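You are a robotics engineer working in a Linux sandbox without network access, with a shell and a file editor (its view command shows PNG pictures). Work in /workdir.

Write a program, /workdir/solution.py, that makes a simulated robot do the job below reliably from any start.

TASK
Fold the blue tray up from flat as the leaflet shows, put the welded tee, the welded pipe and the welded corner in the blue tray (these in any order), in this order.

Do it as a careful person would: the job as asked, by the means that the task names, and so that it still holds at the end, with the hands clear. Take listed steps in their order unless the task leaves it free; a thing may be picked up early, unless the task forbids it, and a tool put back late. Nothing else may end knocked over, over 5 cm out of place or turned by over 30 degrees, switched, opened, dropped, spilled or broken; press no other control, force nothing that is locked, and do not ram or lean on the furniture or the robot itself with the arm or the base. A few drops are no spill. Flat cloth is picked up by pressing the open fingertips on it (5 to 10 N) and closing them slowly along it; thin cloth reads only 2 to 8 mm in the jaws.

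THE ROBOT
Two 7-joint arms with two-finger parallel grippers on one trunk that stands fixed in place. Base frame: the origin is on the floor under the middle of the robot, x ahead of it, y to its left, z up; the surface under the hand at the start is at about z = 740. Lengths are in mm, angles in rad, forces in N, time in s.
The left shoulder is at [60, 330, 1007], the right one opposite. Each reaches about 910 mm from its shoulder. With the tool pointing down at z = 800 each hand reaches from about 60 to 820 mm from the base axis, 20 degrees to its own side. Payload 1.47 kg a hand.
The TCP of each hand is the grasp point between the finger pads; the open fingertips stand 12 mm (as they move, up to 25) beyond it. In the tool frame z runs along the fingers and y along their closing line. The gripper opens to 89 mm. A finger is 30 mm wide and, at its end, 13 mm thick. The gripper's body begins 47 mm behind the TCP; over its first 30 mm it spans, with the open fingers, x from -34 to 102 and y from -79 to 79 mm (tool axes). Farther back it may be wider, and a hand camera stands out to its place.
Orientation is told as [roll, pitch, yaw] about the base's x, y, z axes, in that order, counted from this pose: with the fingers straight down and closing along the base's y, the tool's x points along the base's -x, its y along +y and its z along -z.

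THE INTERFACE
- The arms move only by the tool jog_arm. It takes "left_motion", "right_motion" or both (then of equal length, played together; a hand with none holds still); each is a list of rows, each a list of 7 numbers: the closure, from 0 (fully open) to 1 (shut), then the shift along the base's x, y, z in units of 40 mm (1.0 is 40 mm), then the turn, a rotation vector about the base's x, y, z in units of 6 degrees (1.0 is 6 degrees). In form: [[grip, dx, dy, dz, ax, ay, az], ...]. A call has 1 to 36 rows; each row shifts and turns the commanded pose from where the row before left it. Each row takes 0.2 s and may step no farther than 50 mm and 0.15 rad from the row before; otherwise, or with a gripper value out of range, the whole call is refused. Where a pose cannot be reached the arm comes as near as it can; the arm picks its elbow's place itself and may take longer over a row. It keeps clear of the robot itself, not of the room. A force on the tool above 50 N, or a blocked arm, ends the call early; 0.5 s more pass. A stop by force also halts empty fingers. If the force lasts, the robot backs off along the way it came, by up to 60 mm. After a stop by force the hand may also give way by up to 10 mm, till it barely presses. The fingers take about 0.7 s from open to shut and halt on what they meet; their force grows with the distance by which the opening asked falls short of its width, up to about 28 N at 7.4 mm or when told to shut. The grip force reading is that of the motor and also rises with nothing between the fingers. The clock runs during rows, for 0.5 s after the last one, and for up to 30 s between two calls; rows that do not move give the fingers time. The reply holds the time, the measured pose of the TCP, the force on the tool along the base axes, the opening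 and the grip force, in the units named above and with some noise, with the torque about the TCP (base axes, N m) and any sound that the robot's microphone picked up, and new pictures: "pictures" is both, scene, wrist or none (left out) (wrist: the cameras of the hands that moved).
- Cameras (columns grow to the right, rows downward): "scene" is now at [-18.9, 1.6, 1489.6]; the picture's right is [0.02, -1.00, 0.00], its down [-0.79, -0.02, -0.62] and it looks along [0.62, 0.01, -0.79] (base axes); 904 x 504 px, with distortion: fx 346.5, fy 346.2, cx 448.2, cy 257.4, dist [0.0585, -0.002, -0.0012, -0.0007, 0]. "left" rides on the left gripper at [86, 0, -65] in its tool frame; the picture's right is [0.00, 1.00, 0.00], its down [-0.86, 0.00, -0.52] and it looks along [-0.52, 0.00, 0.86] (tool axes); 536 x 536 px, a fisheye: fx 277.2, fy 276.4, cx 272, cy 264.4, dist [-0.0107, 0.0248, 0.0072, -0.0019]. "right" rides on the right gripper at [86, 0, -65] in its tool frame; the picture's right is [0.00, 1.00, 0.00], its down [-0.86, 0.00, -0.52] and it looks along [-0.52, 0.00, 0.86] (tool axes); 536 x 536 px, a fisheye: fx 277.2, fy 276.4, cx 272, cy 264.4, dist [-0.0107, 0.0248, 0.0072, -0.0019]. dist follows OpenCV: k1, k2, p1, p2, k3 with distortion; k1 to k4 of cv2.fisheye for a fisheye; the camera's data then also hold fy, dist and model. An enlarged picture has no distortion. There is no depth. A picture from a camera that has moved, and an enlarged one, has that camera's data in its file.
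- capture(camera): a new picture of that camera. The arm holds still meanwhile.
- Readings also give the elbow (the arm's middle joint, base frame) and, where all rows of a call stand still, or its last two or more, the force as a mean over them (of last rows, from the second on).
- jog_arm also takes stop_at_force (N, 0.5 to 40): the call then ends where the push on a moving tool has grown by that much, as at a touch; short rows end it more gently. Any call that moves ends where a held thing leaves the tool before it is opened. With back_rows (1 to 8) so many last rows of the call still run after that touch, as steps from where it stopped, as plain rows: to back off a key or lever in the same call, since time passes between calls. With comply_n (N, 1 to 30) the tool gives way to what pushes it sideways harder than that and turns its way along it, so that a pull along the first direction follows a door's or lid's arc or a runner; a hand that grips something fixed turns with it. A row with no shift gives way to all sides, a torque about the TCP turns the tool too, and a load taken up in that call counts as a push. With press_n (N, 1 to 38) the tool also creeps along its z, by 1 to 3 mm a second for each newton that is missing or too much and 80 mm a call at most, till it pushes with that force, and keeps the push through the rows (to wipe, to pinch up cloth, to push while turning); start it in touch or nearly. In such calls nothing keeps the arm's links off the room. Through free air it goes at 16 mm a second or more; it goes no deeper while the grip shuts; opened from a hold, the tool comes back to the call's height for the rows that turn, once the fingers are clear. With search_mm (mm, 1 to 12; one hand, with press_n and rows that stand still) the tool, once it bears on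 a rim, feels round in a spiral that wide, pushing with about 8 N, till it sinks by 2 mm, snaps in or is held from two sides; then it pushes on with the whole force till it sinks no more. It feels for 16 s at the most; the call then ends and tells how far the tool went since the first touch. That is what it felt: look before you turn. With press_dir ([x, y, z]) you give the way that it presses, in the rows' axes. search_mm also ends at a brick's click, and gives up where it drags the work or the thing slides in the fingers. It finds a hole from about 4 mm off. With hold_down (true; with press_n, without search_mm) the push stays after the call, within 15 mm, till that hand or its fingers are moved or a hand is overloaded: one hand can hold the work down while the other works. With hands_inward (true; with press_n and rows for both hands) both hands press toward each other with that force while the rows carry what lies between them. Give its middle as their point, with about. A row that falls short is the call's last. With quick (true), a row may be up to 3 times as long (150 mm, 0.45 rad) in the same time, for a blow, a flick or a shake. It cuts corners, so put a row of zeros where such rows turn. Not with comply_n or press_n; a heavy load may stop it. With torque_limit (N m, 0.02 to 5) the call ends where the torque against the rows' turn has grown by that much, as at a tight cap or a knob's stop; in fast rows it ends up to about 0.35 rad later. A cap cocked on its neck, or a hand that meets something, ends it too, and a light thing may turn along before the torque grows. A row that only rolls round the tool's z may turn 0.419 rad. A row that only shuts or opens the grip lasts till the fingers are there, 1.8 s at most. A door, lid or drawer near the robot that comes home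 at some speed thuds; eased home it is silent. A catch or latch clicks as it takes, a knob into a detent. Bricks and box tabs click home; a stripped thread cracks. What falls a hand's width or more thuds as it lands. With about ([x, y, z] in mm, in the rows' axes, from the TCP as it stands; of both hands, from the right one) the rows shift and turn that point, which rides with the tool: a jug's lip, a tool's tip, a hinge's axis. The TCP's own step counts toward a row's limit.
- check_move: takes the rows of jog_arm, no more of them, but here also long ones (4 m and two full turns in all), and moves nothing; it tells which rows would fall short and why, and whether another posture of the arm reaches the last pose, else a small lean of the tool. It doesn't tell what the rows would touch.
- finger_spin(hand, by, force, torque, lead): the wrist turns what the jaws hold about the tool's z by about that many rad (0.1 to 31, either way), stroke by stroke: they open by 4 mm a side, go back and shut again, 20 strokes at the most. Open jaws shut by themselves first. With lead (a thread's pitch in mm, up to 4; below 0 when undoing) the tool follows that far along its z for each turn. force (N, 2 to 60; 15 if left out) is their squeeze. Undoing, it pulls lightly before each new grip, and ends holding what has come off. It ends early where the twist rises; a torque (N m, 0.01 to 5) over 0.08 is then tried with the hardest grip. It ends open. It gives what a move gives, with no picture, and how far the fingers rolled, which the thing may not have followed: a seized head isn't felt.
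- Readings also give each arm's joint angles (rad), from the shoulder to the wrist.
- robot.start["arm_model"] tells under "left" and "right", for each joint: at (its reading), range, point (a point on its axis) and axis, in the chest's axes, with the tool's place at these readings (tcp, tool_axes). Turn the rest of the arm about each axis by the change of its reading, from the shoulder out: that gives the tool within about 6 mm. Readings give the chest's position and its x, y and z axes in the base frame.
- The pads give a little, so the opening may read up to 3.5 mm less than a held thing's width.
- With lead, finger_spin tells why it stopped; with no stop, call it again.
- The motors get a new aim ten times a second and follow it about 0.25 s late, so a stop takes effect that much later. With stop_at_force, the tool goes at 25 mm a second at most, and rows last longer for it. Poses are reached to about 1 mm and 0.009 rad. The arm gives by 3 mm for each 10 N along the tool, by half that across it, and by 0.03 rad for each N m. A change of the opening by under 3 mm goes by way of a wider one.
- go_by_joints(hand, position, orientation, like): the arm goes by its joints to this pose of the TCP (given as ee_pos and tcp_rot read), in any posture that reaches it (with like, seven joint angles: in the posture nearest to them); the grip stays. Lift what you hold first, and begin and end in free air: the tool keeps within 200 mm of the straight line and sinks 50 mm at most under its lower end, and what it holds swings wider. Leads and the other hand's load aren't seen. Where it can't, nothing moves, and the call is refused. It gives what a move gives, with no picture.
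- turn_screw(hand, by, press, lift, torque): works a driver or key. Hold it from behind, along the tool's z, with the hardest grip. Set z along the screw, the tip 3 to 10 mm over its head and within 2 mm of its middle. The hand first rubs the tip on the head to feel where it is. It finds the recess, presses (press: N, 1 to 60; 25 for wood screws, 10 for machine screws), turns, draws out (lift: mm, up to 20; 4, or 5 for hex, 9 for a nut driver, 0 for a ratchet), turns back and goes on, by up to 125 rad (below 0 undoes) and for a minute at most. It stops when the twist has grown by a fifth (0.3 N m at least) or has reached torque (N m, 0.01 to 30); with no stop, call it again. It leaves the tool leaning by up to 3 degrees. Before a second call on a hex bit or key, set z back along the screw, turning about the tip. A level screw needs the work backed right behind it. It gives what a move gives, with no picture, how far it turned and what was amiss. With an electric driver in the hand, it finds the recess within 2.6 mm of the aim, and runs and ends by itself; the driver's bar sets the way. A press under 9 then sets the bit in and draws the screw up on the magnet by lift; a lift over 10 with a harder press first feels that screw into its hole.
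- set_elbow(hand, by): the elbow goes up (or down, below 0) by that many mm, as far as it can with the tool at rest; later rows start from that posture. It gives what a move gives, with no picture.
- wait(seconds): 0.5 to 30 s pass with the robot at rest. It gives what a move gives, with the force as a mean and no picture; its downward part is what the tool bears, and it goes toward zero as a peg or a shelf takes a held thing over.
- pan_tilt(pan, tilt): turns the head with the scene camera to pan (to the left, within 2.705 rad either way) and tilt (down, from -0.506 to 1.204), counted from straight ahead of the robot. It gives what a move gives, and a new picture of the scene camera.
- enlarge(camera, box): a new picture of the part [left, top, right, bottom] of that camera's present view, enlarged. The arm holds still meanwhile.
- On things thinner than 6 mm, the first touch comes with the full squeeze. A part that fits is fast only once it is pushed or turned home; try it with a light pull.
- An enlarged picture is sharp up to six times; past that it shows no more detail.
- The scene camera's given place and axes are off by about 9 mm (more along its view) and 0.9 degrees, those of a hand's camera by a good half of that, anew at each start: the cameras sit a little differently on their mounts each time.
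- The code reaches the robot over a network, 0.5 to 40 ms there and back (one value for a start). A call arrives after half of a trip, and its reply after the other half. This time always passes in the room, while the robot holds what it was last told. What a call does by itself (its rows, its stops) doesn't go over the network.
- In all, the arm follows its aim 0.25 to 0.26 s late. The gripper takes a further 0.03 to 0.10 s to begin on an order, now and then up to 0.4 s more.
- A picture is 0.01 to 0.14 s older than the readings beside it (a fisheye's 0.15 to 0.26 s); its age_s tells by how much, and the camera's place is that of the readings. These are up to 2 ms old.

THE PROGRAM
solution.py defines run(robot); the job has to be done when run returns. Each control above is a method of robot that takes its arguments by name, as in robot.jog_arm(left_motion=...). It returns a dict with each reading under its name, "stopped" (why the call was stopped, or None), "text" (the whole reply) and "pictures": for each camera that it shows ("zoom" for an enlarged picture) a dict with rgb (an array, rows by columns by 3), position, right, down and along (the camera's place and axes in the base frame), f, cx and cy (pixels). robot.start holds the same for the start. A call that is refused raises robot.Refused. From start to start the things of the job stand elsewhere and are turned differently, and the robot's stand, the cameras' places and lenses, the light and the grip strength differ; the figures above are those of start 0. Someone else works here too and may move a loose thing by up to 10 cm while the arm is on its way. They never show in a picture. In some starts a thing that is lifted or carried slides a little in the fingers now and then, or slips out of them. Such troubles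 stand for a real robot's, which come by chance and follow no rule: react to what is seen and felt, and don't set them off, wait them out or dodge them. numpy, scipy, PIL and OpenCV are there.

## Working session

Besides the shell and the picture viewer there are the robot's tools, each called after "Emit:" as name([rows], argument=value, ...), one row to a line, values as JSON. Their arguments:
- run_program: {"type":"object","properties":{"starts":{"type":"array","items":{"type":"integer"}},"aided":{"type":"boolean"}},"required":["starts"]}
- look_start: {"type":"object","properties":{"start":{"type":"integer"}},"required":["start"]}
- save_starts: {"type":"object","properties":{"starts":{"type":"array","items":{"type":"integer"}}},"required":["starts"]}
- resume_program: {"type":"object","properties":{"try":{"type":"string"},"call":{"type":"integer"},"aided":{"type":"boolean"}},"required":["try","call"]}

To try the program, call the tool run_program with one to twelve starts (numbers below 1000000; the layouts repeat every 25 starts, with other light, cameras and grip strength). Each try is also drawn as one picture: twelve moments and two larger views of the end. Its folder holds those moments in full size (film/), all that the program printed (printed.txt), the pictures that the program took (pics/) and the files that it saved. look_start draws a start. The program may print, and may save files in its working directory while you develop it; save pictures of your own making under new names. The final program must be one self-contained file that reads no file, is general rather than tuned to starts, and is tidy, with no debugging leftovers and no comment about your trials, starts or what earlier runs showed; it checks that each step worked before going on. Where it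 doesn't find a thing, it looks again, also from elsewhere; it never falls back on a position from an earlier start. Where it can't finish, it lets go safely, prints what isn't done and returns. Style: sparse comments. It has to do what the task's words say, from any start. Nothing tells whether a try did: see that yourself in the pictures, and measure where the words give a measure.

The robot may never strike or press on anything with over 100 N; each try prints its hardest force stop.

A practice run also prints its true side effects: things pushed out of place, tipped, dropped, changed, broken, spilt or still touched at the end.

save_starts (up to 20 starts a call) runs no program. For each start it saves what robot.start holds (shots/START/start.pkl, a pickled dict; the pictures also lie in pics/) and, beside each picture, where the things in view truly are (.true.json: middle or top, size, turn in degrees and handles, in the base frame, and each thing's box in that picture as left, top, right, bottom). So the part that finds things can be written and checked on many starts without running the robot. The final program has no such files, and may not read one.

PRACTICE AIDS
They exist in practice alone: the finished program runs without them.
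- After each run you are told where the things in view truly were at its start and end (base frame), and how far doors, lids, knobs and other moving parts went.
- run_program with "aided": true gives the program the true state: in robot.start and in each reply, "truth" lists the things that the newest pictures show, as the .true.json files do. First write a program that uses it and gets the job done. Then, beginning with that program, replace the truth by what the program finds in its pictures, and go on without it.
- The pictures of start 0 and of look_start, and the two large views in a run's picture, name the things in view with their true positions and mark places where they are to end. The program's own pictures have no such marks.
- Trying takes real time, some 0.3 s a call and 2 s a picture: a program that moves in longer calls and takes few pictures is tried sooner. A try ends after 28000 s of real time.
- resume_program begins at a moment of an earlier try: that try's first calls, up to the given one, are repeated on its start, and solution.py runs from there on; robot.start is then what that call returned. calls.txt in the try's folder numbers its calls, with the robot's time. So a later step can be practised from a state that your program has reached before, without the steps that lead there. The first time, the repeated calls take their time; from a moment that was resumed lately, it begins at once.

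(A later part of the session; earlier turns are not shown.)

Emit:
run_program(starts=[79,104,129,92,117,142,94,119,144,75,65,97], aided=true)

```text
start 79: the program ran to its end; ended at 1887 s after 1077 calls; force stops 6, the hardest at 50 N; side effects: none; picture: runs/099_start79/film.png
truly, at the start (base frame, mm): blue tray middle [575.0, 10.0, 743.0], turned 139.0 degrees; welded tee middle [548.0, 291.0, 758.0], turned 26.0 degrees; blue tray inside top [573.0, 7.0, 745.0], turned 139.0 degrees; welded pipe middle [502.0, -254.0, 760.0], turned 11.0 degrees; welded corner middle [681.0, -272.0, 758.0], turned -160.0 degrees; blue tray right inner wall middle [417.0, 147.0, 743.0], turned to 0.2 degrees (shut 90.0, open 0.0); blue tray right wall top middle [443.0, 125.0, 743.0], turned to 0.0 degrees (shut 90.0, open 0.0); blue tray right outer wall middle [470.0, 102.0, 743.0], turned to -0.1 degrees (shut 90.0, open 0.0); blue tray right front ear middle [537.0, 172.0, 745.0], turned to -0.1 degrees (shut 90.0, open 0.0); blue tray right back ear middle [410.0, 26.0, 742.0], turned to 0.0 degrees (shut 90.0, open 0.0); blue tray back wall middle [511.0, -64.0, 742.0], turned to 1.4 degrees (shut 90.0, open 0.0); blue tray front wall middle [640.0, 84.0, 745.0], turned to -0.2 degrees (shut 90.0, open 0.0); blue tray left back ear middle [614.0, -151.0, 742.0], turned to 0.5 degrees (shut 90.0, open 0.0); blue tray left outer wall middle [681.0, -82.0, 744.0], turned to 1.1 degrees (shut 90.0, open 0.0); blue tray left wall top middle [707.0, -105.0, 744.0], turned to 0.2 degrees (shut 90.0, open 0.0); blue tray left inner wall middle [733.0, -127.0, 745.0], turned to 0.1 degrees (shut 90.0, open 0.0)
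truly, at the end (base frame, mm): blue tray middle [489.0, 40.0, 741.0], turned 90.0 degrees; welded tee middle [490.0, 99.0, 761.0], turned -90.0 degrees; blue tray inside top [485.0, 41.0, 743.0], turned 90.0 degrees; welded pipe middle [491.0, 40.0, 763.0], turned 101.0 degrees; welded corner middle [489.0, -17.0, 761.0], turned -91.0 degrees; long apron middle [554.0, -701.0, 767.0], turned 0.0 degrees; blue tray right wall top middle [489.0, 146.0, 805.0], turned to 78.0 degrees (shut 90.0, open 0.0); long apron middle [554.0, -747.0, 767.0], turned 0.0 degrees; blue tray right back ear middle [450.0, 146.0, 774.0], turned to 89.6 degrees (shut 90.0, open 0.0); blue tray right outer wall middle [489.0, 149.0, 773.0], turned to 89.6 degrees (shut 90.0, open 0.0); blue tray right inner wall middle [489.0, 142.0, 775.0], turned to 101.2 degrees (shut 90.0, open 0.0); blue tray right front ear middle [529.0, 145.0, 774.0], turned to 89.6 degrees (shut 90.0, open 0.0); long rib middle [554.0, -793.0, 767.0], turned 0.0 degrees; blue tray left wall top middle [488.0, -65.0, 805.0], turned to 85.5 degrees (shut 90.0, open 0.0)
truly, parts that move: blue tray right inner wall turns from 90 (shut) to 0 (open) degrees: 0.2 at the start, -0.1 to 118.3 on the way, 101.2 at the end; blue tray right wall top turns from 90 (shut) to 0 (open) degrees: 0 at the start, -0.4 to 80.3 on the way, 78 at the end; blue tray right outer wall turns from 90 (shut) to 0 (open) degrees: -0.1 at the start, -0.1 to 90.4 on the way, 89.6 at the end; blue tray right front ear turns from 90 (shut) to 0 (open) degrees: -0.1 at the start, -4.1 to 155 on the way, 89.6 at the end; blue tray right back ear turns from 90 (shut) to 0 (open) degrees: 0 at the start, -2.5 to 152.2 on the way, 89.6 at the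 end; blue tray back wall turns from 90 (shut) to 0 (open) degrees: 1.4 at the start, -0.2 to 136.4 on the way, 84.8 at the end; blue tray front wall turns from 90 (shut) to 0 (open) degrees: -0.2 at the start, -1.5 to 137.7 on the way, 84.8 at the end; blue tray left back ear turns from 90 (shut) to 0 (open) degrees: 0.5 at the start, -2.5 to 150.2 on the way, 89.5 at the end
   inside corner/None(492 -18 269) tee/0(493 100 -1) pipe/None(493 41 190)

start 104: the program ran to its end; ended at 471 s after 326 calls; force stops 14, the hardest at 50 N; side effects: none; picture: runs/099_start104/film.png
truly, at the start (base frame, mm): blue tray middle [575.0, 10.0, 743.0], turned 139.0 degrees; welded tee middle [548.0, 291.0, 758.0], turned 26.0 degrees; blue tray inside top [573.0, 7.0, 744.0], turned 139.0 degrees; welded pipe middle [502.0, -254.0, 760.0], turned 11.0 degrees; welded corner middle [681.0, -272.0, 758.0], turned -160.0 degrees; blue tray right inner wall middle [417.0, 147.0, 743.0], turned to 0.2 degrees (shut 90.0, open 0.0); blue tray right wall top middle [443.0, 125.0, 743.0], turned to -0.0 degrees (shut 90.0, open 0.0); blue tray right outer wall middle [469.0, 102.0, 743.0], turned to -0.0 degrees (shut 90.0, open 0.0); blue tray right front ear middle [537.0, 172.0, 745.0], turned to -0.1 degrees (shut 90.0, open 0.0); blue tray left back ear middle [614.0, -151.0, 741.0], turned to 0.6 degrees (shut 90.0, open 0.0); blue tray right back ear middle [410.0, 25.0, 741.0], turned to 0.2 degrees (shut 90.0, open 0.0); blue tray back wall middle [511.0, -64.0, 741.0], turned to 1.4 degrees (shut 90.0, open 0.0); blue tray front wall middle [640.0, 84.0, 745.0], turned to -0.5 degrees (shut 90.0, open 0.0); blue tray left outer wall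 middle [681.0, -82.0, 744.0], turned to 1.3 degrees (shut 90.0, open 0.0); blue tray left wall top middle [707.0, -105.0, 744.0], turned to -0.0 degrees (shut 90.0, open 0.0); blue tray left inner wall middle [733.0, -127.0, 745.0], turned to -0.2 degrees (shut 90.0, open 0.0)
truly, at the end (base frame, mm): blue tray middle [639.0, 23.0, 743.0], turned 128.0 degrees; welded tee middle [541.0, 339.0, 758.0], turned 43.0 degrees; blue tray inside top [636.0, 20.0, 744.0], turned 128.0 degrees; welded pipe middle [502.0, -254.0, 760.0], turned 11.0 degrees; welded corner middle [681.0, -272.0, 758.0], turned -160.0 degrees; long apron middle [554.0, -701.0, 767.0], turned 0.0 degrees; blue tray right inner wall middle [509.0, 186.0, 743.0], turned to 0.1 degrees (shut 90.0, open 0.0); long apron middle [554.0, -747.0, 767.0], turned 0.0 degrees; blue tray right wall top middle [530.0, 160.0, 743.0], turned to -0.0 degrees (shut 90.0, open 0.0); blue tray right front ear middle [631.0, 188.0, 744.0], turned to -0.2 degrees (shut 90.0, open 0.0); long rib middle [554.0, -793.0, 767.0], turned 0.0 degrees; blue tray right outer wall middle [552.0, 132.0, 743.0], turned to -0.1 degrees (shut 90.0, open 0.0)
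truly, parts that move: blue tray right inner wall turns from 90 (shut) to 0 (open) degrees: 0.2 at the start, 0 to 0.2 on the way, 0.1 at the end; blue tray right wall top turns from 90 (shut) to 0 (open) degrees: -0 at the start, -0.5 to 0.1 on the way, -0 at the end; blue tray right outer wall turns from 90 (shut) to 0 (open) degrees: -0 at the start, -1 to 0.7 on the way, -0.1 at the end; blue tray right front ear turns from 90 (shut) to 0 (open) degrees: -0.1 at the start, -0.4 to -0 on the way, -0.2 at the end; blue tray left back ear turns from 90 (shut) to 0 (open) degrees: 0.6 at the start, 0 to 1.4 on the way, 0.4 at the end; blue tray right back ear turns from 90 (shut) to 0 (open) degrees: 0.2 at the start, -0.1 to 0.9 on the way, 0.1 at the end; blue tray back wall turns from 90 (shut) to 0 (open) degrees: 1.4 at the start, 0.6 to 2.2 on the way, 0.8 at the end; blue tray front wall turns from 90 (shut) to 0 (open) degrees: -0.5 at the start, -0.9 to 1.4 on the way, -0.4 at the end
Not done: folding the tray, the tee, the pipe, the corner (the blank stays caught under the leaflet).

start 129: the program ran to its end; ended at 529 s after 380 calls; force stops 5, the hardest at 50 N; side effects: none; picture: runs/099_start129/film.png
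truly, at the start (base frame, mm): blue tray middle [575.0, 10.0, 743.0], turned 139.0 degrees; welded tee middle [548.0, 291.0, 758.0], turned 26.0 degrees; blue tray inside top [573.0, 7.0, 745.0], turned 139.0 degrees; welded pipe middle [502.0, -254.0, 760.0], turned 11.0 degrees; welded corner middle [681.0, -272.0, 758.0], turned -160.0 degrees; blue tray left back ear middle [614.0, -151.0, 742.0], turned to 0.4 degrees (shut 90.0, open 0.0); blue tray back wall middle [511.0, -64.0, 741.0], turned to 1.3 degrees (shut 90.0, open 0.0); blue tray right inner wall middle [417.0, 147.0, 743.0], turned to 0.2 degrees (shut 90.0, open 0.0); blue tray right wall top middle [443.0, 125.0, 743.0], turned to 0.0 degrees (shut 90.0, open 0.0); blue tray right outer wall middle [470.0, 102.0, 743.0], turned to -0.1 degrees (shut 90.0, open 0.0); blue tray right front ear middle [537.0, 172.0, 745.0], turned to -0.1 degrees (shut 90.0, open 0.0); blue tray right back ear middle [410.0, 26.0, 742.0], turned to 0.0 degrees (shut 90.0, open 0.0); blue tray left outer wall middle [681.0, -82.0, 744.0], turned to 1.2 degrees (shut 90.0, open 0.0); blue tray left wall top middle [707.0, -105.0, 744.0], turned to 0.1 degrees (shut 90.0, open 0.0); blue tray left inner wall middle [733.0, -127.0, 745.0], turned to -0.0 degrees (shut 90.0, open 0.0); blue tray front wall middle [640.0, 84.0, 745.0], turned to -0.3 degrees (shut 90.0, open 0.0)
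truly, at the end (base frame, mm): blue tray middle [579.0, 6.0, 743.0], turned 158.0 degrees; welded tee middle [548.0, 291.0, 758.0], turned 26.0 degrees; blue tray inside top [577.0, 3.0, 744.0], turned 158.0 degrees; welded pipe middle [502.0, -254.0, 760.0], turned 11.0 degrees; welded corner middle [681.0, -272.0, 758.0], turned -160.0 degrees; long apron middle [554.0, -701.0, 767.0], turned 0.0 degrees; long apron middle [554.0, -747.0, 767.0], turned 0.0 degrees; blue tray right front ear middle [491.0, 147.0, 744.0], turned to -0.3 degrees (shut 90.0, open 0.0); long rib middle [554.0, -793.0, 767.0], turned 0.0 degrees
truly, parts that move: blue tray left back ear turns from 90 (shut) to 0 (open) degrees: 0.4 at the start, 0 to 0.9 on the way, 0.2 at the end; blue tray back wall turns from 90 (shut) to 0 (open) degrees: 1.3 at the start, 0.4 to 2.2 on the way, 0.9 at the end; blue tray right inner wall turns from 90 (shut) to 0 (open) degrees: 0.2 at the start, -0.1 to 0.2 on the way, -0 at the end; blue tray right wall top turns from 90 (shut) to 0 (open) degrees: 0 at the start, -0.4 to 0.1 on the way, -0 at the end; blue tray right outer wall turns from 90 (shut) to 0 (open) degrees: -0.1 at the start, -0.2 to 1.3 on the way, 0 at the end; blue tray right front ear turns from 90 (shut) to 0 (open) degrees: -0.1 at the start, -0.5 to 0.5 on the way, -0.3 at the end; blue tray right back ear turns from 90 (shut) to 0 (open) degrees: 0 at the start, 0 to 0.8 on the way, 0.3 at the end; blue tray left outer wall turns from 90 (shut) to 0 (open) degrees: 1.2 at the start, -0.1 to 2.4 on the way, 0 at the end
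Not done: folding the tray, the tee, the pipe, the corner (the blank stays caught under the leaflet).

start 92: the program ran to its end; ended at 323 s after 197 calls; force stops 1, the hardest at 50 N; side effects: ws tee on the floor; picture: runs/099_start92/film.png
truly, at the start (base frame, mm): blue tray middle [648.0, -38.0, 742.0], turned 92.0 degrees; welded tee middle [398.0, 223.0, 758.0], turned -177.0 degrees; blue tray inside top [644.0, -38.0, 744.0], turned 92.0 degrees; welded pipe middle [533.0, -443.0, 760.0], turned -131.0 degrees; welded corner middle [479.0, -256.0, 758.0], turned -11.0 degrees; blue tray right back ear middle [546.0, 93.0, 744.0], turned to -0.0 degrees (shut 90.0, open 0.0); blue tray back wall middle [550.0, -42.0, 743.0], turned to 1.2 degrees (shut 90.0, open 0.0); blue tray right outer wall middle [643.0, 102.0, 743.0], turned to -0.4 degrees (shut 90.0, open 0.0); blue tray right wall top middle [641.0, 136.0, 743.0], turned to -0.4 degrees (shut 90.0, open 0.0); blue tray right inner wall middle [640.0, 171.0, 743.0], turned to -0.6 degrees (shut 90.0, open 0.0); blue tray left back ear middle [556.0, -177.0, 742.0], turned to 0.4 degrees (shut 90.0, open 0.0); blue tray right front ear middle [739.0, 100.0, 744.0], turned to -0.2 degrees (shut 90.0, open 0.0); blue tray left inner wall middle [655.0, -247.0, 742.0], turned to -0.0 degrees (shut 90.0, open 0.0); blue tray left wall top middle [654.0, -213.0, 742.0], turned to -0.0 degrees (shut 90.0, open 0.0); blue tray front wall middle [746.0, -35.0, 743.0], turned to 0.3 degrees (shut 90.0, open 0.0); leaflet middle [835.0, 38.0, 873.0], turned -77.0 degrees
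truly, at the end (base frame, mm): blue tray middle [441.0, -4.0, 742.0], turned 118.0 degrees; welded tee middle [498.0, -391.0, 18.0], turned -168.0 degrees; blue tray inside top [437.0, -6.0, 743.0], turned 118.0 degrees; welded pipe middle [533.0, -443.0, 760.0], turned -131.0 degrees; welded corner middle [479.0, -256.0, 758.0], turned -11.0 degrees; leaflet middle [579.0, 213.0, 873.0], turned -62.0 degrees; blue tray left inner wall middle [538.0, -189.0, 742.0], turned to -0.0 degrees (shut 90.0, open 0.0); blue tray left back ear middle [418.0, -168.0, 742.0], turned to 0.3 degrees (shut 90.0, open 0.0); blue tray right inner wall middle [344.0, 181.0, 742.0], turned to 0.0 degrees (shut 90.0, open 0.0); blue tray right front ear middle [464.0, 160.0, 742.0], turned to 0.7 degrees (shut 90.0, open 0.0); blue tray left wall top middle [522.0, -159.0, 742.0], turned to 0.0 degrees (shut 90.0, open 0.0); blue tray right wall top middle [359.0, 151.0, 741.0], turned to 0.0 degrees (shut 90.0, open 0.0); blue tray left outer wall middle [506.0, -128.0, 742.0], turned to 0.1 degrees (shut 90.0, open 0.0); long apron middle [554.0, -801.0, 767.0], turned 0.0 degrees; blue tray right outer wall middle [376.0, 120.0, 742.0], turned to -0.0 degrees (shut 90.0, open 0.0)
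truly, parts that move: blue tray right back ear turns from 90 (shut) to 0 (open) degrees: -0 at the start, -1.5 to 0.6 on the way, -0 at the end; blue tray back wall turns from 90 (shut) to 0 (open) degrees: 1.2 at the start, -0.5 to 1.3 on the way, 0 at the end; blue tray right outer wall turns from 90 (shut) to 0 (open) degrees: -0.4 at the start, -0.8 to 1.9 on the way, -0 at the end; blue tray right wall top turns from 90 (shut) to 0 (open) degrees: -0.4 at the start, -0.5 to 0.1 on the way, 0 at the end; blue tray right inner wall turns from 90 (shut) to 0 (open) degrees: -0.6 at the start, -0.6 to 0.2 on the way, 0 at the end; blue tray left back ear turns from 90 (shut) to 0 (open) degrees: 0.4 at the start, -0 to 1.3 on the way, 0.3 at the end; blue tray right front ear turns from 90 (shut) to 0 (open) degrees: -0.2 at the start, -0.3 to 0.7 on the way, 0.7 at the end; blue tray left inner wall turns from 90 (shut) to 0 (open) degrees: -0 at the start, -0.2 to 0.4 on the way, -0 at the end
Not done: folding the tray, the tee, the pipe, the corner (the blank stays caught under the leaflet).

start 117: the program ran to its end; ended at 270 s after 166 calls; force stops 1, the hardest at 50 N; side effects: ws tee on the floor; tray leaflet does not stay where it was left; tray does not stay where it was left; picture: runs/099_start117/film.png
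truly, at the start (base frame, mm): blue tray middle [648.0, -38.0, 742.0], turned 92.0 degrees; welded tee middle [398.0, 223.0, 758.0], turned -177.0 degrees; blue tray inside top [644.0, -38.0, 744.0], turned 92.0 degrees; welded pipe middle [533.0, -443.0, 760.0], turned -131.0 degrees; welded corner middle [479.0, -256.0, 758.0], turned -11.0 degrees; blue tray right back ear middle [546.0, 93.0, 744.0], turned to -0.0 degrees (shut 90.0, open 0.0); blue tray left back ear middle [556.0, -177.0, 742.0], turned to 0.4 degrees (shut 90.0, open 0.0); blue tray back wall middle [550.0, -42.0, 743.0], turned to 1.2 degrees (shut 90.0, open 0.0); blue tray right wall top middle [641.0, 136.0, 743.0], turned to -0.4 degrees (shut 90.0, open 0.0); blue tray right outer wall middle [643.0, 102.0, 743.0], turned to -0.4 degrees (shut 90.0, open 0.0); blue tray right inner wall middle [640.0, 171.0, 743.0], turned to -0.6 degrees (shut 90.0, open 0.0); blue tray left wall top middle [654.0, -213.0, 742.0], turned to -0.0 degrees (shut 90.0, open 0.0); blue tray left inner wall middle [655.0, -247.0, 742.0], turned to -0.0 degrees (shut 90.0, open 0.0); blue tray left outer wall middle [653.0, -178.0, 742.0], turned to 0.4 degrees (shut 90.0, open 0.0); blue tray right front ear middle [739.0, 100.0, 744.0], turned to -0.2 degrees (shut 90.0, open 0.0)
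truly, at the end (base frame, mm): blue tray middle [472.0, 73.0, 746.0], turned 107.0 degrees; welded tee middle [331.0, 227.0, 758.0], turned -164.0 degrees; blue tray inside top [468.0, 72.0, 747.0], turned 107.0 degrees; welded pipe middle [533.0, -443.0, 760.0], turned -131.0 degrees; welded corner middle [479.0, -256.0, 758.0], turned -11.0 degrees; blue tray right inner wall middle [412.0, 274.0, 751.0], turned to -0.1 degrees (shut 90.0, open 0.0); blue tray right wall top middle [422.0, 241.0, 750.0], turned to -0.1 degrees (shut 90.0, open 0.0); blue tray right front ear middle [526.0, 230.0, 754.0], turned to -0.7 degrees (shut 90.0, open 0.0); blue tray right outer wall middle [432.0, 207.0, 750.0], turned to -0.4 degrees (shut 90.0, open 0.0); blue tray right back ear middle [341.0, 175.0, 748.0], turned to -0.6 degrees (shut 90.0, open 0.0); leaflet middle [684.0, 198.0, 879.0], turned -65.0 degrees; long apron middle [554.0, -801.0, 767.0], turned 0.0 degrees; blue tray left inner wall middle [531.0, -127.0, 743.0], turned to 0.1 degrees (shut 90.0, open 0.0)
truly, parts that move: blue tray right back ear turns from 90 (shut) to 0 (open) degrees: -0 at the start, -1.9 to 1.3 on the way, -0.6 at the end; blue tray left back ear turns from 90 (shut) to 0 (open) degrees: 0.4 at the start, 0.3 to 2.1 on the way, 0.5 at the end; blue tray back wall turns from 90 (shut) to 0 (open) degrees: 1.2 at the start, -0.3 to 1.3 on the way, 0 at the end; blue tray right wall top turns from 90 (shut) to 0 (open) degrees: -0.4 at the start, -0.5 to 0.2 on the way, -0.1 at the end; blue tray right outer wall turns from 90 (shut) to 0 (open) degrees: -0.4 at the start, -0.8 to 1.4 on the way, -0.4 at the end; blue tray right inner wall turns from 90 (shut) to 0 (open) degrees: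 -0.6 at the start, -0.6 to 0.3 on the way, -0.1 at the end; blue tray left wall top turns from 90 (shut) to 0 (open) degrees: -0 at the start, -0 to 0.1 on the way, 0.1 at the end; blue tray left inner wall turns from 90 (shut) to 0 (open) degrees: -0 at the start, -0.2 to 0.3 on the way, 0.1 at the end
Not done: folding the tray, the tee, the pipe, the corner (the leaflet is out of sight and may still hold the blank).

start 142: the program ran to its end; ended at 362 s after 212 calls; force stops 4, the hardest at 50 N; side effects: none; picture: runs/099_start142/film.png
truly, at the start (base frame, mm): blue tray middle [648.0, -38.0, 742.0], turned 92.0 degrees; welded tee middle [398.0, 223.0, 758.0], turned -177.0 degrees; blue tray inside top [644.0, -38.0, 744.0], turned 92.0 degrees; welded pipe middle [533.0, -443.0, 760.0], turned -131.0 degrees; welded corner middle [479.0, -256.0, 758.0], turned -11.0 degrees; blue tray right back ear middle [546.0, 93.0, 744.0], turned to -0.0 degrees (shut 90.0, open 0.0); blue tray left back ear middle [556.0, -177.0, 742.0], turned to 0.4 degrees (shut 90.0, open 0.0); blue tray back wall middle [550.0, -42.0, 743.0], turned to 1.2 degrees (shut 90.0, open 0.0); blue tray right wall top middle [641.0, 136.0, 743.0], turned to -0.4 degrees (shut 90.0, open 0.0); blue tray right outer wall middle [643.0, 102.0, 743.0], turned to -0.4 degrees (shut 90.0, open 0.0); blue tray right inner wall middle [640.0, 171.0, 743.0], turned to -0.6 degrees (shut 90.0, open 0.0); blue tray left inner wall middle [655.0, -247.0, 742.0], turned to -0.0 degrees (shut 90.0, open 0.0); blue tray left wall top middle [654.0, -213.0, 742.0], turned to -0.0 degrees (shut 90.0, open 0.0); blue tray left outer wall middle [653.0, -178.0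, 742.0], turned to 0.4 degrees (shut 90.0, open 0.0); blue tray right front ear middle [739.0, 100.0, 744.0], turned to -0.2 degrees (shut 90.0, open 0.0); leaflet middle [835.0, 38.0, 873.0], turned -77.0 degrees
truly, at the end (base frame, mm): blue tray middle [597.0, -35.0, 741.0], turned 111.0 degrees; welded tee middle [337.0, 229.0, 758.0], turned -167.0 degrees; blue tray inside top [593.0, -36.0, 743.0], turned 111.0 degrees; welded pipe middle [533.0, -443.0, 760.0], turned -131.0 degrees; welded corner middle [479.0, -256.0, 758.0], turned -11.0 degrees; blue tray left back ear middle [553.0, -195.0, 742.0], turned to 0.3 degrees (shut 90.0, open 0.0); blue tray right inner wall middle [523.0, 161.0, 742.0], turned to 0.1 degrees (shut 90.0, open 0.0); blue tray left inner wall middle [670.0, -231.0, 742.0], turned to -0.0 degrees (shut 90.0, open 0.0); leaflet middle [736.0, 212.0, 873.0], turned -65.0 degrees; long apron middle [554.0, -801.0, 767.0], turned 0.0 degrees; blue tray left wall top middle [658.0, -198.0, 742.0], turned to -0.1 degrees (shut 90.0, open 0.0); blue tray right wall top middle [535.0, 129.0, 742.0], turned to -0.1 degrees (shut 90.0, open 0.0); blue tray left outer wall middle [646.0, -166.0, 742.0], turned to 0.1 degrees (shut 90.0, open 0.0)
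truly, parts that move: blue tray right back ear turns from 90 (shut) to 0 (open) degrees: -0 at the start, -0.7 to 6.2 on the way, 1.1 at the end; blue tray left back ear turns from 90 (shut) to 0 (open) degrees: 0.4 at the start, 0.3 to 1.8 on the way, 0.3 at the end; blue tray back wall turns from 90 (shut) to 0 (open) degrees: 1.2 at the start, -0 to 1.2 on the way, 0.5 at the end; blue tray right wall top turns from 90 (shut) to 0 (open) degrees: -0.4 at the start, -0.5 to 0.2 on the way, -0.1 at the end; blue tray right outer wall turns from 90 (shut) to 0 (open) degrees: -0.4 at the start, -1.1 to 1.2 on the way, 0.5 at the end; blue tray right inner wall turns from 90 (shut) to 0 (open) degrees: -0.6 at the start, -0.6 to 0.3 on the way, 0.1 at the end; blue tray left inner wall turns from 90 (shut) to 0 (open) degrees: -0 at the start, -0 to 0.2 on the way, -0 at the end; blue tray left wall top turns from 90 (shut) to 0 (open) degrees: -0 at the start, -0.1 to 0.1 on the way, -0.1 at the end
Not done: folding the tray, the tee, the pipe, the corner (the blank stays caught under the leaflet).

start 94: the program ran to its end; ended at 1103 s after 383 calls; force stops 9, the hardest at 50 N; side effects: none; picture: runs/099_start94/film.png
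truly, at the start (base frame, mm): blue tray middle [666.0, -18.0, 742.0], turned 92.0 degrees; welded tee middle [434.0, 114.0, 758.0], turned 158.0 degrees; blue tray inside top [662.0, -18.0, 744.0], turned 92.0 degrees; welded pipe middle [454.0, -385.0, 760.0], turned -40.0 degrees; welded corner middle [608.0, -392.0, 758.0], turned -89.0 degrees; blue tray right back ear middle [565.0, 114.0, 742.0], turned to -0.0 degrees (shut 90.0, open 0.0); blue tray back wall middle [567.0, -21.0, 742.0], turned to 0.0 degrees (shut 90.0, open 0.0); blue tray right outer wall middle [661.0, 122.0, 742.0], turned to -0.0 degrees (shut 90.0, open 0.0); blue tray right wall top middle [660.0, 157.0, 742.0], turned to -0.0 degrees (shut 90.0, open 0.0); blue tray right inner wall middle [659.0, 191.0, 743.0], turned to -0.0 degrees (shut 90.0, open 0.0); blue tray left back ear middle [573.0, -155.0, 742.0], turned to 0.0 degrees (shut 90.0, open 0.0); blue tray right front ear middle [758.0, 120.0, 744.0], turned to 1.3 degrees (shut 90.0, open 0.0); blue tray left inner wall middle [672.0, -227.0, 742.0], turned to -0.0 degrees (shut 90.0, open 0.0); blue tray left wall top middle [671.0, -192.0, 742.0], turned to -0.0 degrees (shut 90.0, open 0.0); blue tray front wall middle [764.0, -15.0, 743.0], turned to -0.3 degrees (shut 90.0, open 0.0); blue tray left outer wall middle [670.0, -158.0, 742.0], turned to -0.0 degrees (shut 90.0, open 0.0)
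truly, at the end (base frame, mm): blue tray middle [723.0, 149.0, 743.0], turned 55.0 degrees; welded tee middle [434.0, 114.0, 758.0], turned 158.0 degrees; blue tray inside top [720.0, 151.0, 744.0], turned 55.0 degrees; welded pipe middle [454.0, -385.0, 760.0], turned -40.0 degrees; welded corner middle [608.0, -392.0, 758.0], turned -89.0 degrees; long apron middle [604.0, -751.0, 767.0], turned 0.0 degrees; blue tray right back ear middle [721.0, 315.0, 744.0], turned to -0.1 degrees (shut 90.0, open 0.0); blue tray back wall middle [643.0, 206.0, 743.0], turned to 0.1 degrees (shut 90.0, open 0.0); long apron middle [604.0, -797.0, 767.0], turned 0.0 degrees
truly, parts that move: blue tray right back ear turns from 90 (shut) to 0 (open) degrees: -0 at the start, -0.3 to 0.5 on the way, -0.1 at the end; blue tray back wall turns from 90 (shut) to 0 (open) degrees: 0 at the start, -0.1 to 0.9 on the way, 0.1 at the end; blue tray right outer wall turns from 90 (shut) to 0 (open) degrees: -0 at the start, -0.7 to 0.5 on the way, -0.2 at the end; blue tray right wall top turns from 90 (shut) to 0 (open) degrees: -0 at the start, -0.3 to 0.1 on the way, -0.2 at the end; blue tray right inner wall turns from 90 (shut) to 0 (open) degrees: -0 at the start, -0.1 to 0.1 on the way, -0.1 at the end; blue tray left back ear turns from 90 (shut) to 0 (open) degrees: 0 at the start, 0 to 1.5 on the way, 0.7 at the end; blue tray right front ear turns from 90 (shut) to 0 (open) degrees: 1.3 at the start, -1.2 to 1.3 on the way, -0.1 at the end; blue tray left inner wall turns from 90 (shut) to 0 (open) degrees: -0 at the start, -0.1 to 0.1 on the way, 0.1 at the end
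Not done: folding the tray, the tee, the pipe, the corner (the blank stays caught under the leaflet).

start 119: the program ran to its end; ended at 1140 s after 394 calls; force stops 5, the hardest at 50 N; side effects: none; picture: runs/099_start119/film.png
truly, at the start (base frame, mm): blue tray middle [666.0, -18.0, 742.0], turned 92.0 degrees; welded tee middle [434.0, 114.0, 758.0], turned 158.0 degrees; blue tray inside top [662.0, -18.0, 744.0], turned 92.0 degrees; welded pipe middle [454.0, -385.0, 760.0], turned -40.0 degrees; welded corner middle [608.0, -392.0, 758.0], turned -89.0 degrees; blue tray left inner wall middle [672.0, -227.0, 742.0], turned to -0.0 degrees (shut 90.0, open 0.0); blue tray right back ear middle [565.0, 114.0, 742.0], turned to -0.0 degrees (shut 90.0, open 0.0); blue tray left back ear middle [573.0, -155.0, 742.0], turned to 0.0 degrees (shut 90.0, open 0.0); blue tray left wall top middle [671.0, -192.0, 742.0], turned to -0.0 degrees (shut 90.0, open 0.0); blue tray back wall middle [567.0, -21.0, 742.0], turned to 0.0 degrees (shut 90.0, open 0.0); blue tray left outer wall middle [670.0, -158.0, 742.0], turned to -0.0 degrees (shut 90.0, open 0.0); long apron middle [604.0, -751.0, 767.0], turned 0.0 degrees; blue tray right outer wall middle [661.0, 122.0, 742.0], turned to -0.0 degrees (shut 90.0, open 0.0); blue tray right wall top middle [660.0, 157.0, 742.0], turned to -0.0 degrees (shut 90.0, open 0.0); blue tray right inner wall middle [659.0, 191.0, 742.0], turned to -0.0 degrees (shut 90.0, open 0.0); blue tray left front ear middle [766.0, -149.0, 743.0], turned to -0.0 degrees (shut 90.0, open 0.0)
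truly, at the end (base frame, mm): blue tray middle [702.0, 113.0, 743.0], turned 64.0 degrees; welded tee middle [434.0, 114.0, 758.0], turned 158.0 degrees; blue tray inside top [698.0, 115.0, 744.0], turned 64.0 degrees; welded pipe middle [454.0, -385.0, 760.0], turned -40.0 degrees; welded corner middle [608.0, -392.0, 758.0], turned -89.0 degrees; blue tray right back ear middle [674.0, 277.0, 744.0], turned to -0.1 degrees (shut 90.0, open 0.0); long apron middle [604.0, -751.0, 767.0], turned 0.0 degrees; blue tray back wall middle [614.0, 156.0, 743.0], turned to 0.2 degrees (shut 90.0, open 0.0); long apron middle [604.0, -797.0, 767.0], turned 0.0 degrees
truly, parts that move: blue tray left inner wall turns from 90 (shut) to 0 (open) degrees: -0 at the start, -0.2 to 0.1 on the way, 0.1 at the end; blue tray right back ear turns from 90 (shut) to 0 (open) degrees: -0 at the start, -0.3 to 1.2 on the way, -0.1 at the end; blue tray left back ear turns from 90 (shut) to 0 (open) degrees: 0 at the start, 0 to 1.5 on the way, 0.7 at the end; blue tray left wall top turns from 90 (shut) to 0 (open) degrees: -0 at the start, -0.2 to 0.2 on the way, 0 at the end; blue tray back wall turns from 90 (shut) to 0 (open) degrees: 0 at the start, -0.1 to 1.4 on the way, 0.2 at the end; blue tray left outer wall turns from 90 (shut) to 0 (open) degrees: -0 at the start, -0 to 0.9 on the way, 0.8 at the end; blue tray right outer wall turns from 90 (shut) to 0 (open) degrees: -0 at the start, -0.4 to 0.7 on the way, -0.1 at the end; blue tray right wall top turns from 90 (shut) to 0 (open) degrees: -0 at the start, -0.2 to 0.1 on the way, -0.1 at the end
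Not done: folding the tray, the tee, the pipe, the corner (the blank stays caught under the leaflet).

start 144: the program ran to its end; ended at 1315 s after 565 calls; force stops 14, the hardest at 50 N; side effects: none; picture: runs/099_start144/film.png
truly, at the start (base frame, mm): blue tray middle [666.0, -18.0, 742.0], turned 92.0 degrees; welded tee middle [434.0, 114.0, 758.0], turned 158.0 degrees; blue tray inside top [662.0, -18.0, 744.0], turned 92.0 degrees; welded pipe middle [454.0, -385.0, 760.0], turned -40.0 degrees; welded corner middle [608.0, -392.0, 758.0], turned -89.0 degrees; blue tray right back ear middle [565.0, 114.0, 742.0], turned to -0.0 degrees (shut 90.0, open 0.0); blue tray back wall middle [567.0, -21.0, 742.0], turned to 0.0 degrees (shut 90.0, open 0.0); blue tray right outer wall middle [661.0, 122.0, 742.0], turned to -0.0 degrees (shut 90.0, open 0.0); blue tray right wall top middle [660.0, 157.0, 742.0], turned to -0.0 degrees (shut 90.0, open 0.0); blue tray right inner wall middle [659.0, 191.0, 742.0], turned to -0.0 degrees (shut 90.0, open 0.0); blue tray left back ear middle [573.0, -155.0, 742.0], turned to 0.0 degrees (shut 90.0, open 0.0); blue tray left inner wall middle [672.0, -227.0, 742.0], turned to -0.0 degrees (shut 90.0, open 0.0); blue tray left wall top middle [671.0, -192.0, 742.0], turned to -0.0 degrees (shut 90.0, open 0.0); blue tray left outer wall middle [670.0, -158.0, 742.0], turned to -0.0 degrees (shut 90.0, open 0.0); blue tray right front ear middle [758.0, 120.0, 744.0], turned to 1.3 degrees (shut 90.0, open 0.0); blue tray front wall middle [764.0, -15.0, 743.0], turned to -0.3 degrees (shut 90.0, open 0.0)
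truly, at the end (base frame, mm): blue tray middle [699.0, 104.0, 743.0], turned 66.0 degrees; welded tee middle [434.0, 114.0, 758.0], turned 158.0 degrees; blue tray inside top [696.0, 105.0, 744.0], turned 66.0 degrees; welded pipe middle [454.0, -385.0, 760.0], turned -40.0 degrees; welded corner middle [608.0, -392.0, 758.0], turned -89.0 degrees; blue tray right back ear middle [666.0, 266.0, 744.0], turned to -0.1 degrees (shut 90.0, open 0.0); long apron middle [604.0, -751.0, 767.0], turned 0.0 degrees; long apron middle [604.0, -797.0, 767.0], turned 0.0 degrees; blue tray back wall middle [610.0, 144.0, 743.0], turned to 0.2 degrees (shut 90.0, open 0.0)
truly, parts that move: blue tray right back ear turns from 90 (shut) to 0 (open) degrees: -0 at the start, -0.2 to 0.5 on the way, -0.1 at the end; blue tray back wall turns from 90 (shut) to 0 (open) degrees: 0 at the start, -0.1 to 1 on the way, 0.2 at the end; blue tray right outer wall turns from 90 (shut) to 0 (open) degrees: -0 at the start, -0.4 to 0.6 on the way, -0.1 at the end; blue tray right wall top turns from 90 (shut) to 0 (open) degrees: -0 at the start, -0.2 to 0.1 on the way, -0.1 at the end; blue tray right inner wall turns from 90 (shut) to 0 (open) degrees: -0 at the start, -0.2 to 0.1 on the way, 0 at the end; blue tray left back ear turns from 90 (shut) to 0 (open) degrees: 0 at the start, 0 to 1.5 on the way, 0.7 at the end; blue tray left inner wall turns from 90 (shut) to 0 (open) degrees: -0 at the start, -0.2 to 0.1 on the way, 0.1 at the end; blue tray left wall top turns from 90 (shut) to 0 (open) degrees: -0 at the start, -0.2 to 0.1 on the way, 0 at the end
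Not done: folding the tray, the tee, the pipe, the corner (the blank stays caught under the leaflet).

start 75: the program ran to its end; ended at 1359 s after 676 calls; force stops 13, the hardest at 50 N; side effects: none; picture: runs/099_start75/film.png
truly, at the start (base frame, mm): blue tray middle [618.0, -36.0, 743.0], turned 74.0 degrees; welded tee middle [564.0, 298.0, 758.0], turned 31.0 degrees; blue tray inside top [614.0, -35.0, 744.0], turned 74.0 degrees; welded pipe middle [548.0, -401.0, 760.0], turned -156.0 degrees; welded corner middle [609.0, -439.0, 758.0], turned -97.0 degrees; blue tray back wall middle [524.0, -9.0, 742.0], turned to 0.0 degrees (shut 90.0, open 0.0); blue tray left back ear middle [488.0, -139.0, 743.0], turned to -0.0 degrees (shut 90.0, open 0.0); blue tray right back ear middle [562.0, 120.0, 742.0], turned to 0.4 degrees (shut 90.0, open 0.0); blue tray left inner wall middle [561.0, -237.0, 744.0], turned to -0.0 degrees (shut 90.0, open 0.0); blue tray left wall top middle [571.0, -204.0, 744.0], turned to -0.0 degrees (shut 90.0, open 0.0); blue tray left outer wall middle [580.0, -171.0, 744.0], turned to -0.3 degrees (shut 90.0, open 0.0); blue tray right outer wall middle [656.0, 99.0, 742.0], turned to 0.2 degrees (shut 90.0, open 0.0); blue tray right wall top middle [666.0, 133.0, 742.0], turned to 0.0 degrees (shut 90.0, open 0.0); blue tray left front ear middle [675.0, -192.0, 744.0], turned to -0.0 degrees (shut 90.0, open 0.0); blue tray right inner wall middle [675.0, 166.0, 742.0], turned to 0.0 degrees (shut 90.0, open 0.0)
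truly, at the end (base frame, mm): blue tray middle [486.0, 36.0, 741.0], turned 89.0 degrees; welded tee middle [508.0, 91.0, 761.0], turned 90.0 degrees; blue tray inside top [482.0, 36.0, 743.0], turned 89.0 degrees; welded pipe middle [487.0, 36.0, 763.0], turned 141.0 degrees; welded corner middle [486.0, -23.0, 761.0], turned -1.0 degrees; blue tray right wall top middle [488.0, 141.0, 805.0], turned to 80.9 degrees (shut 90.0, open 0.0); blue tray right back ear middle [449.0, 142.0, 774.0], turned to 89.6 degrees (shut 90.0, open 0.0); blue tray right outer wall middle [488.0, 144.0, 773.0], turned to 89.6 degrees (shut 90.0, open 0.0); blue tray right inner wall middle [488.0, 137.0, 775.0], turned to 98.3 degrees (shut 90.0, open 0.0); blue tray right front ear middle [526.0, 140.0, 774.0], turned to 89.6 degrees (shut 90.0, open 0.0); long apron middle [604.0, -751.0, 767.0], turned 0.0 degrees; blue tray left wall top middle [484.0, -69.0, 805.0], turned to 79.5 degrees (shut 90.0, open 0.0); long apron middle [604.0, -797.0, 767.0], turned 0.0 degrees
truly, parts that move: blue tray back wall turns from 90 (shut) to 0 (open) degrees: 0 at the start, 0 to 138.5 on the way, 86.4 at the end; blue tray left back ear turns from 90 (shut) to 0 (open) degrees: -0 at the start, -5.3 to 150.5 on the way, 89.6 at the end; blue tray right back ear turns from 90 (shut) to 0 (open) degrees: 0.4 at the start, -5.3 to 154.1 on the way, 89.6 at the end; blue tray left inner wall turns from 90 (shut) to 0 (open) degrees: -0 at the start, -0 to 121.4 on the way, 99.8 at the end; blue tray left wall top turns from 90 (shut) to 0 (open) degrees: -0 at the start, -0.3 to 80.6 on the way, 79.5 at the end; blue tray left outer wall turns from 90 (shut) to 0 (open) degrees: -0.3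 at the start, -1 to 90.4 on the way, 89.6 at the end; blue tray right outer wall turns from 90 (shut) to 0 (open) degrees: 0.2 at the start, -0.5 to 90.5 on the way, 89.6 at the end; blue tray right wall top turns from 90 (shut) to 0 (open) degrees: 0 at the start, -0.3 to 83.3 on the way, 80.9 at the end
   inside tee/0(509 89 0) pipe/None(489 33 10) corner/None(487 -28 360)

start 65: the program ran to its end; ended at 1091 s after 563 calls; force stops 0; side effects: none; picture: runs/099_start65/film.png
truly, at the start (base frame, mm): blue tray middle [590.0, -187.0, 741.0], turned 102.0 degrees; welded tee middle [384.0, 48.0, 758.0], turned -132.0 degrees; blue tray inside top [586.0, -188.0, 743.0], turned 102.0 degrees; welded pipe middle [408.0, -351.0, 760.0], turned 26.0 degrees; welded corner middle [523.0, -476.0, 758.0], turned -57.0 degrees; blue tray left back ear middle [523.0, -339.0, 741.0], turned to 0.0 degrees (shut 90.0, open 0.0); blue tray right inner wall middle [547.0, 18.0, 741.0], turned to 0.0 degrees (shut 90.0, open 0.0); blue tray right wall top middle [554.0, -16.0, 741.0], turned to 0.0 degrees (shut 90.0, open 0.0); blue tray right back ear middle [468.0, -75.0, 741.0], turned to 0.0 degrees (shut 90.0, open 0.0); blue tray back wall middle [494.0, -207.0, 741.0], turned to 0.0 degrees (shut 90.0, open 0.0); blue tray right outer wall middle [561.0, -50.0, 741.0], turned to 0.0 degrees (shut 90.0, open 0.0); blue tray left wall top middle [626.0, -358.0, 741.0], turned to 0.0 degrees (shut 90.0, open 0.0); blue tray left outer wall middle [619.0, -324.0, 741.0], turned to 0.0 degrees (shut 90.0, open 0.0); blue tray left inner wall middle [633.0, -392.0, 741.0], turned to 0.0 degrees (shut 90.0, open 0.0); blue tray right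 front ear middle [657.0, -35.0, 741.0], turned to 0.0 degrees (shut 90.0, open 0.0); blue tray front wall middle [686.0, -167.0, 741.0], turned to 0.0 degrees (shut 90.0, open 0.0)
truly, at the end (base frame, mm): blue tray middle [483.0, 38.0, 741.0], turned 91.0 degrees; welded tee middle [482.0, 93.0, 761.0], turned -90.0 degrees; blue tray inside top [479.0, 38.0, 743.0], turned 91.0 degrees; welded pipe middle [483.0, 38.0, 763.0], turned -47.0 degrees; welded corner middle [484.0, -18.0, 761.0], turned -89.0 degrees; blue tray right wall top middle [482.0, 144.0, 805.0], turned to 89.1 degrees (shut 90.0, open 0.0); blue tray right outer wall middle [482.0, 147.0, 773.0], turned to 89.5 degrees (shut 90.0, open 0.0); blue tray right back ear middle [443.0, 143.0, 774.0], turned to 89.5 degrees (shut 90.0, open 0.0); blue tray right inner wall middle [482.0, 140.0, 774.0], turned to 90.2 degrees (shut 90.0, open 0.0); blue tray right front ear middle [521.0, 144.0, 774.0], turned to 89.5 degrees (shut 90.0, open 0.0); blue tray left wall top middle [485.0, -67.0, 805.0], turned to 84.5 degrees (shut 90.0, open 0.0)
truly, parts that move: blue tray left back ear turns from 90 (shut) to 0 (open) degrees: 0 at the start, -0.8 to 151.2 on the way, 89.5 at the end; blue tray right inner wall turns from 90 (shut) to 0 (open) degrees: 0 at the start, 0 to 106.2 on the way, 90.2 at the end; blue tray right wall top turns from 90 (shut) to 0 (open) degrees: 0 at the start, -0.3 to 98.4 on the way, 89.1 at the end; blue tray right back ear turns from 90 (shut) to 0 (open) degrees: 0 at the start, -0.8 to 154.7 on the way, 89.5 at the end; blue tray back wall turns from 90 (shut) to 0 (open) degrees: 0 at the start, 0 to 134.9 on the way, 85.4 at the end; blue tray right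 outer wall turns from 90 (shut) to 0 (open) degrees: 0 at the start, -0.1 to 90.4 on the way, 89.5 at the end; blue tray left wall top turns from 90 (shut) to 0 (open) degrees: 0 at the start, -0.4 to 85.7 on the way, 84.5 at the end; blue tray left outer wall turns from 90 (shut) to 0 (open) degrees: 0 at the start, -0.2 to 90.5 on the way, 89.5 at the end
   inside tee/0(483 94 1) corner/None(485 -20 -89) pipe/None(483 38 -11)

start 97: the program ran to its end; ended at 2225 s after 1015 calls; force stops 4, the hardest at 50 N; side effects: none; picture: runs/099_start97/film.png
truly, at the start (base frame, mm): blue tray middle [596.0, 22.0, 743.0], turned -138.0 degrees; welded tee middle [548.0, 405.0, 758.0], turned -66.0 degrees; blue tray inside top [599.0, 19.0, 745.0], turned -138.0 degrees; welded pipe middle [683.0, -272.0, 760.0], turned 153.0 degrees; welded corner middle [650.0, -200.0, 758.0], turned -83.0 degrees; blue tray right inner wall middle [441.0, -118.0, 743.0], turned to 0.0 degrees (shut 90.0, open 0.0); blue tray right wall top middle [467.0, -95.0, 743.0], turned to 0.0 degrees (shut 90.0, open 0.0); blue tray front wall middle [531.0, 95.0, 742.0], turned to 1.6 degrees (shut 90.0, open 0.0); blue tray left front ear middle [632.0, 184.0, 742.0], turned to 0.0 degrees (shut 90.0, open 0.0); blue tray right outer wall middle [493.0, -72.0, 743.0], turned to -0.0 degrees (shut 90.0, open 0.0); blue tray right back ear middle [561.0, -140.0, 746.0], turned to -0.0 degrees (shut 90.0, open 0.0); blue tray right front ear middle [432.0, 4.0, 742.0], turned to 0.1 degrees (shut 90.0, open 0.0); blue tray left outer wall middle [700.0, 116.0, 744.0], turned to 0.5 degrees (shut 90.0, open 0.0); blue tray left wall top middle [726.0,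 139.0, 744.0], turned to 1.0 degrees (shut 90.0, open 0.0); blue tray left inner wall middle [752.0, 162.0, 746.0], turned to 1.0 degrees (shut 90.0, open 0.0); blue tray back wall middle [662.0, -51.0, 746.0], turned to -1.0 degrees (shut 90.0, open 0.0)
truly, at the end (base frame, mm): blue tray middle [597.0, 30.0, 742.0], turned -134.0 degrees; welded tee middle [548.0, 405.0, 758.0], turned -66.0 degrees; blue tray inside top [600.0, 27.0, 744.0], turned -134.0 degrees; welded pipe middle [683.0, -272.0, 760.0], turned 153.0 degrees; welded corner middle [650.0, -200.0, 758.0], turned -83.0 degrees; long apron middle [604.0, -651.0, 767.0], turned 0.0 degrees; long apron middle [604.0, -697.0, 767.0], turned 0.0 degrees; long rib middle [604.0, -743.0, 767.0], turned 0.0 degrees; blue tray left front ear middle [622.0, 194.0, 742.0], turned to 0.5 degrees (shut 90.0, open 0.0); blue tray right inner wall middle [451.0, -119.0, 742.0], turned to -0.0 degrees (shut 90.0, open 0.0); long rib middle [604.0, -789.0, 767.0], turned 0.0 degrees; blue tray right back ear middle [572.0, -134.0, 744.0], turned to -0.1 degrees (shut 90.0, open 0.0); blue tray right wall top middle [475.0, -95.0, 742.0], turned to -0.0 degrees (shut 90.0, open 0.0)
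truly, parts that move: blue tray right inner wall turns from 90 (shut) to 0 (open) degrees: 0 at the start, -0.2 to 0 on the way, -0 at the end; blue tray right wall top turns from 90 (shut) to 0 (open) degrees: 0 at the start, -0.3 to 0 on the way, -0 at the end; blue tray front wall turns from 90 (shut) to 0 (open) degrees: 1.6 at the start, 0.5 to 1.6 on the way, 1 at the end; blue tray left front ear turns from 90 (shut) to 0 (open) degrees: 0 at the start, 0 to 1.3 on the way, 0.5 at the end; blue tray right outer wall turns from 90 (shut) to 0 (open) degrees: -0 at the start, -0.1 to 0.6 on the way, -0 at the end; blue tray right back ear turns from 90 (shut) to 0 (open) degrees: -0 at the start, -0.3 to -0 on the way, -0.1 at the end; blue tray right front ear turns from 90 (shut) to 0 (open) degrees: 0.1 at the start, 0 to 1 on the way, 0.5 at the end; blue tray left outer wall turns from 90 (shut) to 0 (open) degrees: 0.5 at the start, 0 to 2.4 on the way, 1 at the end
Not done: folding the tray, the tee, the pipe, the corner (cap).
```

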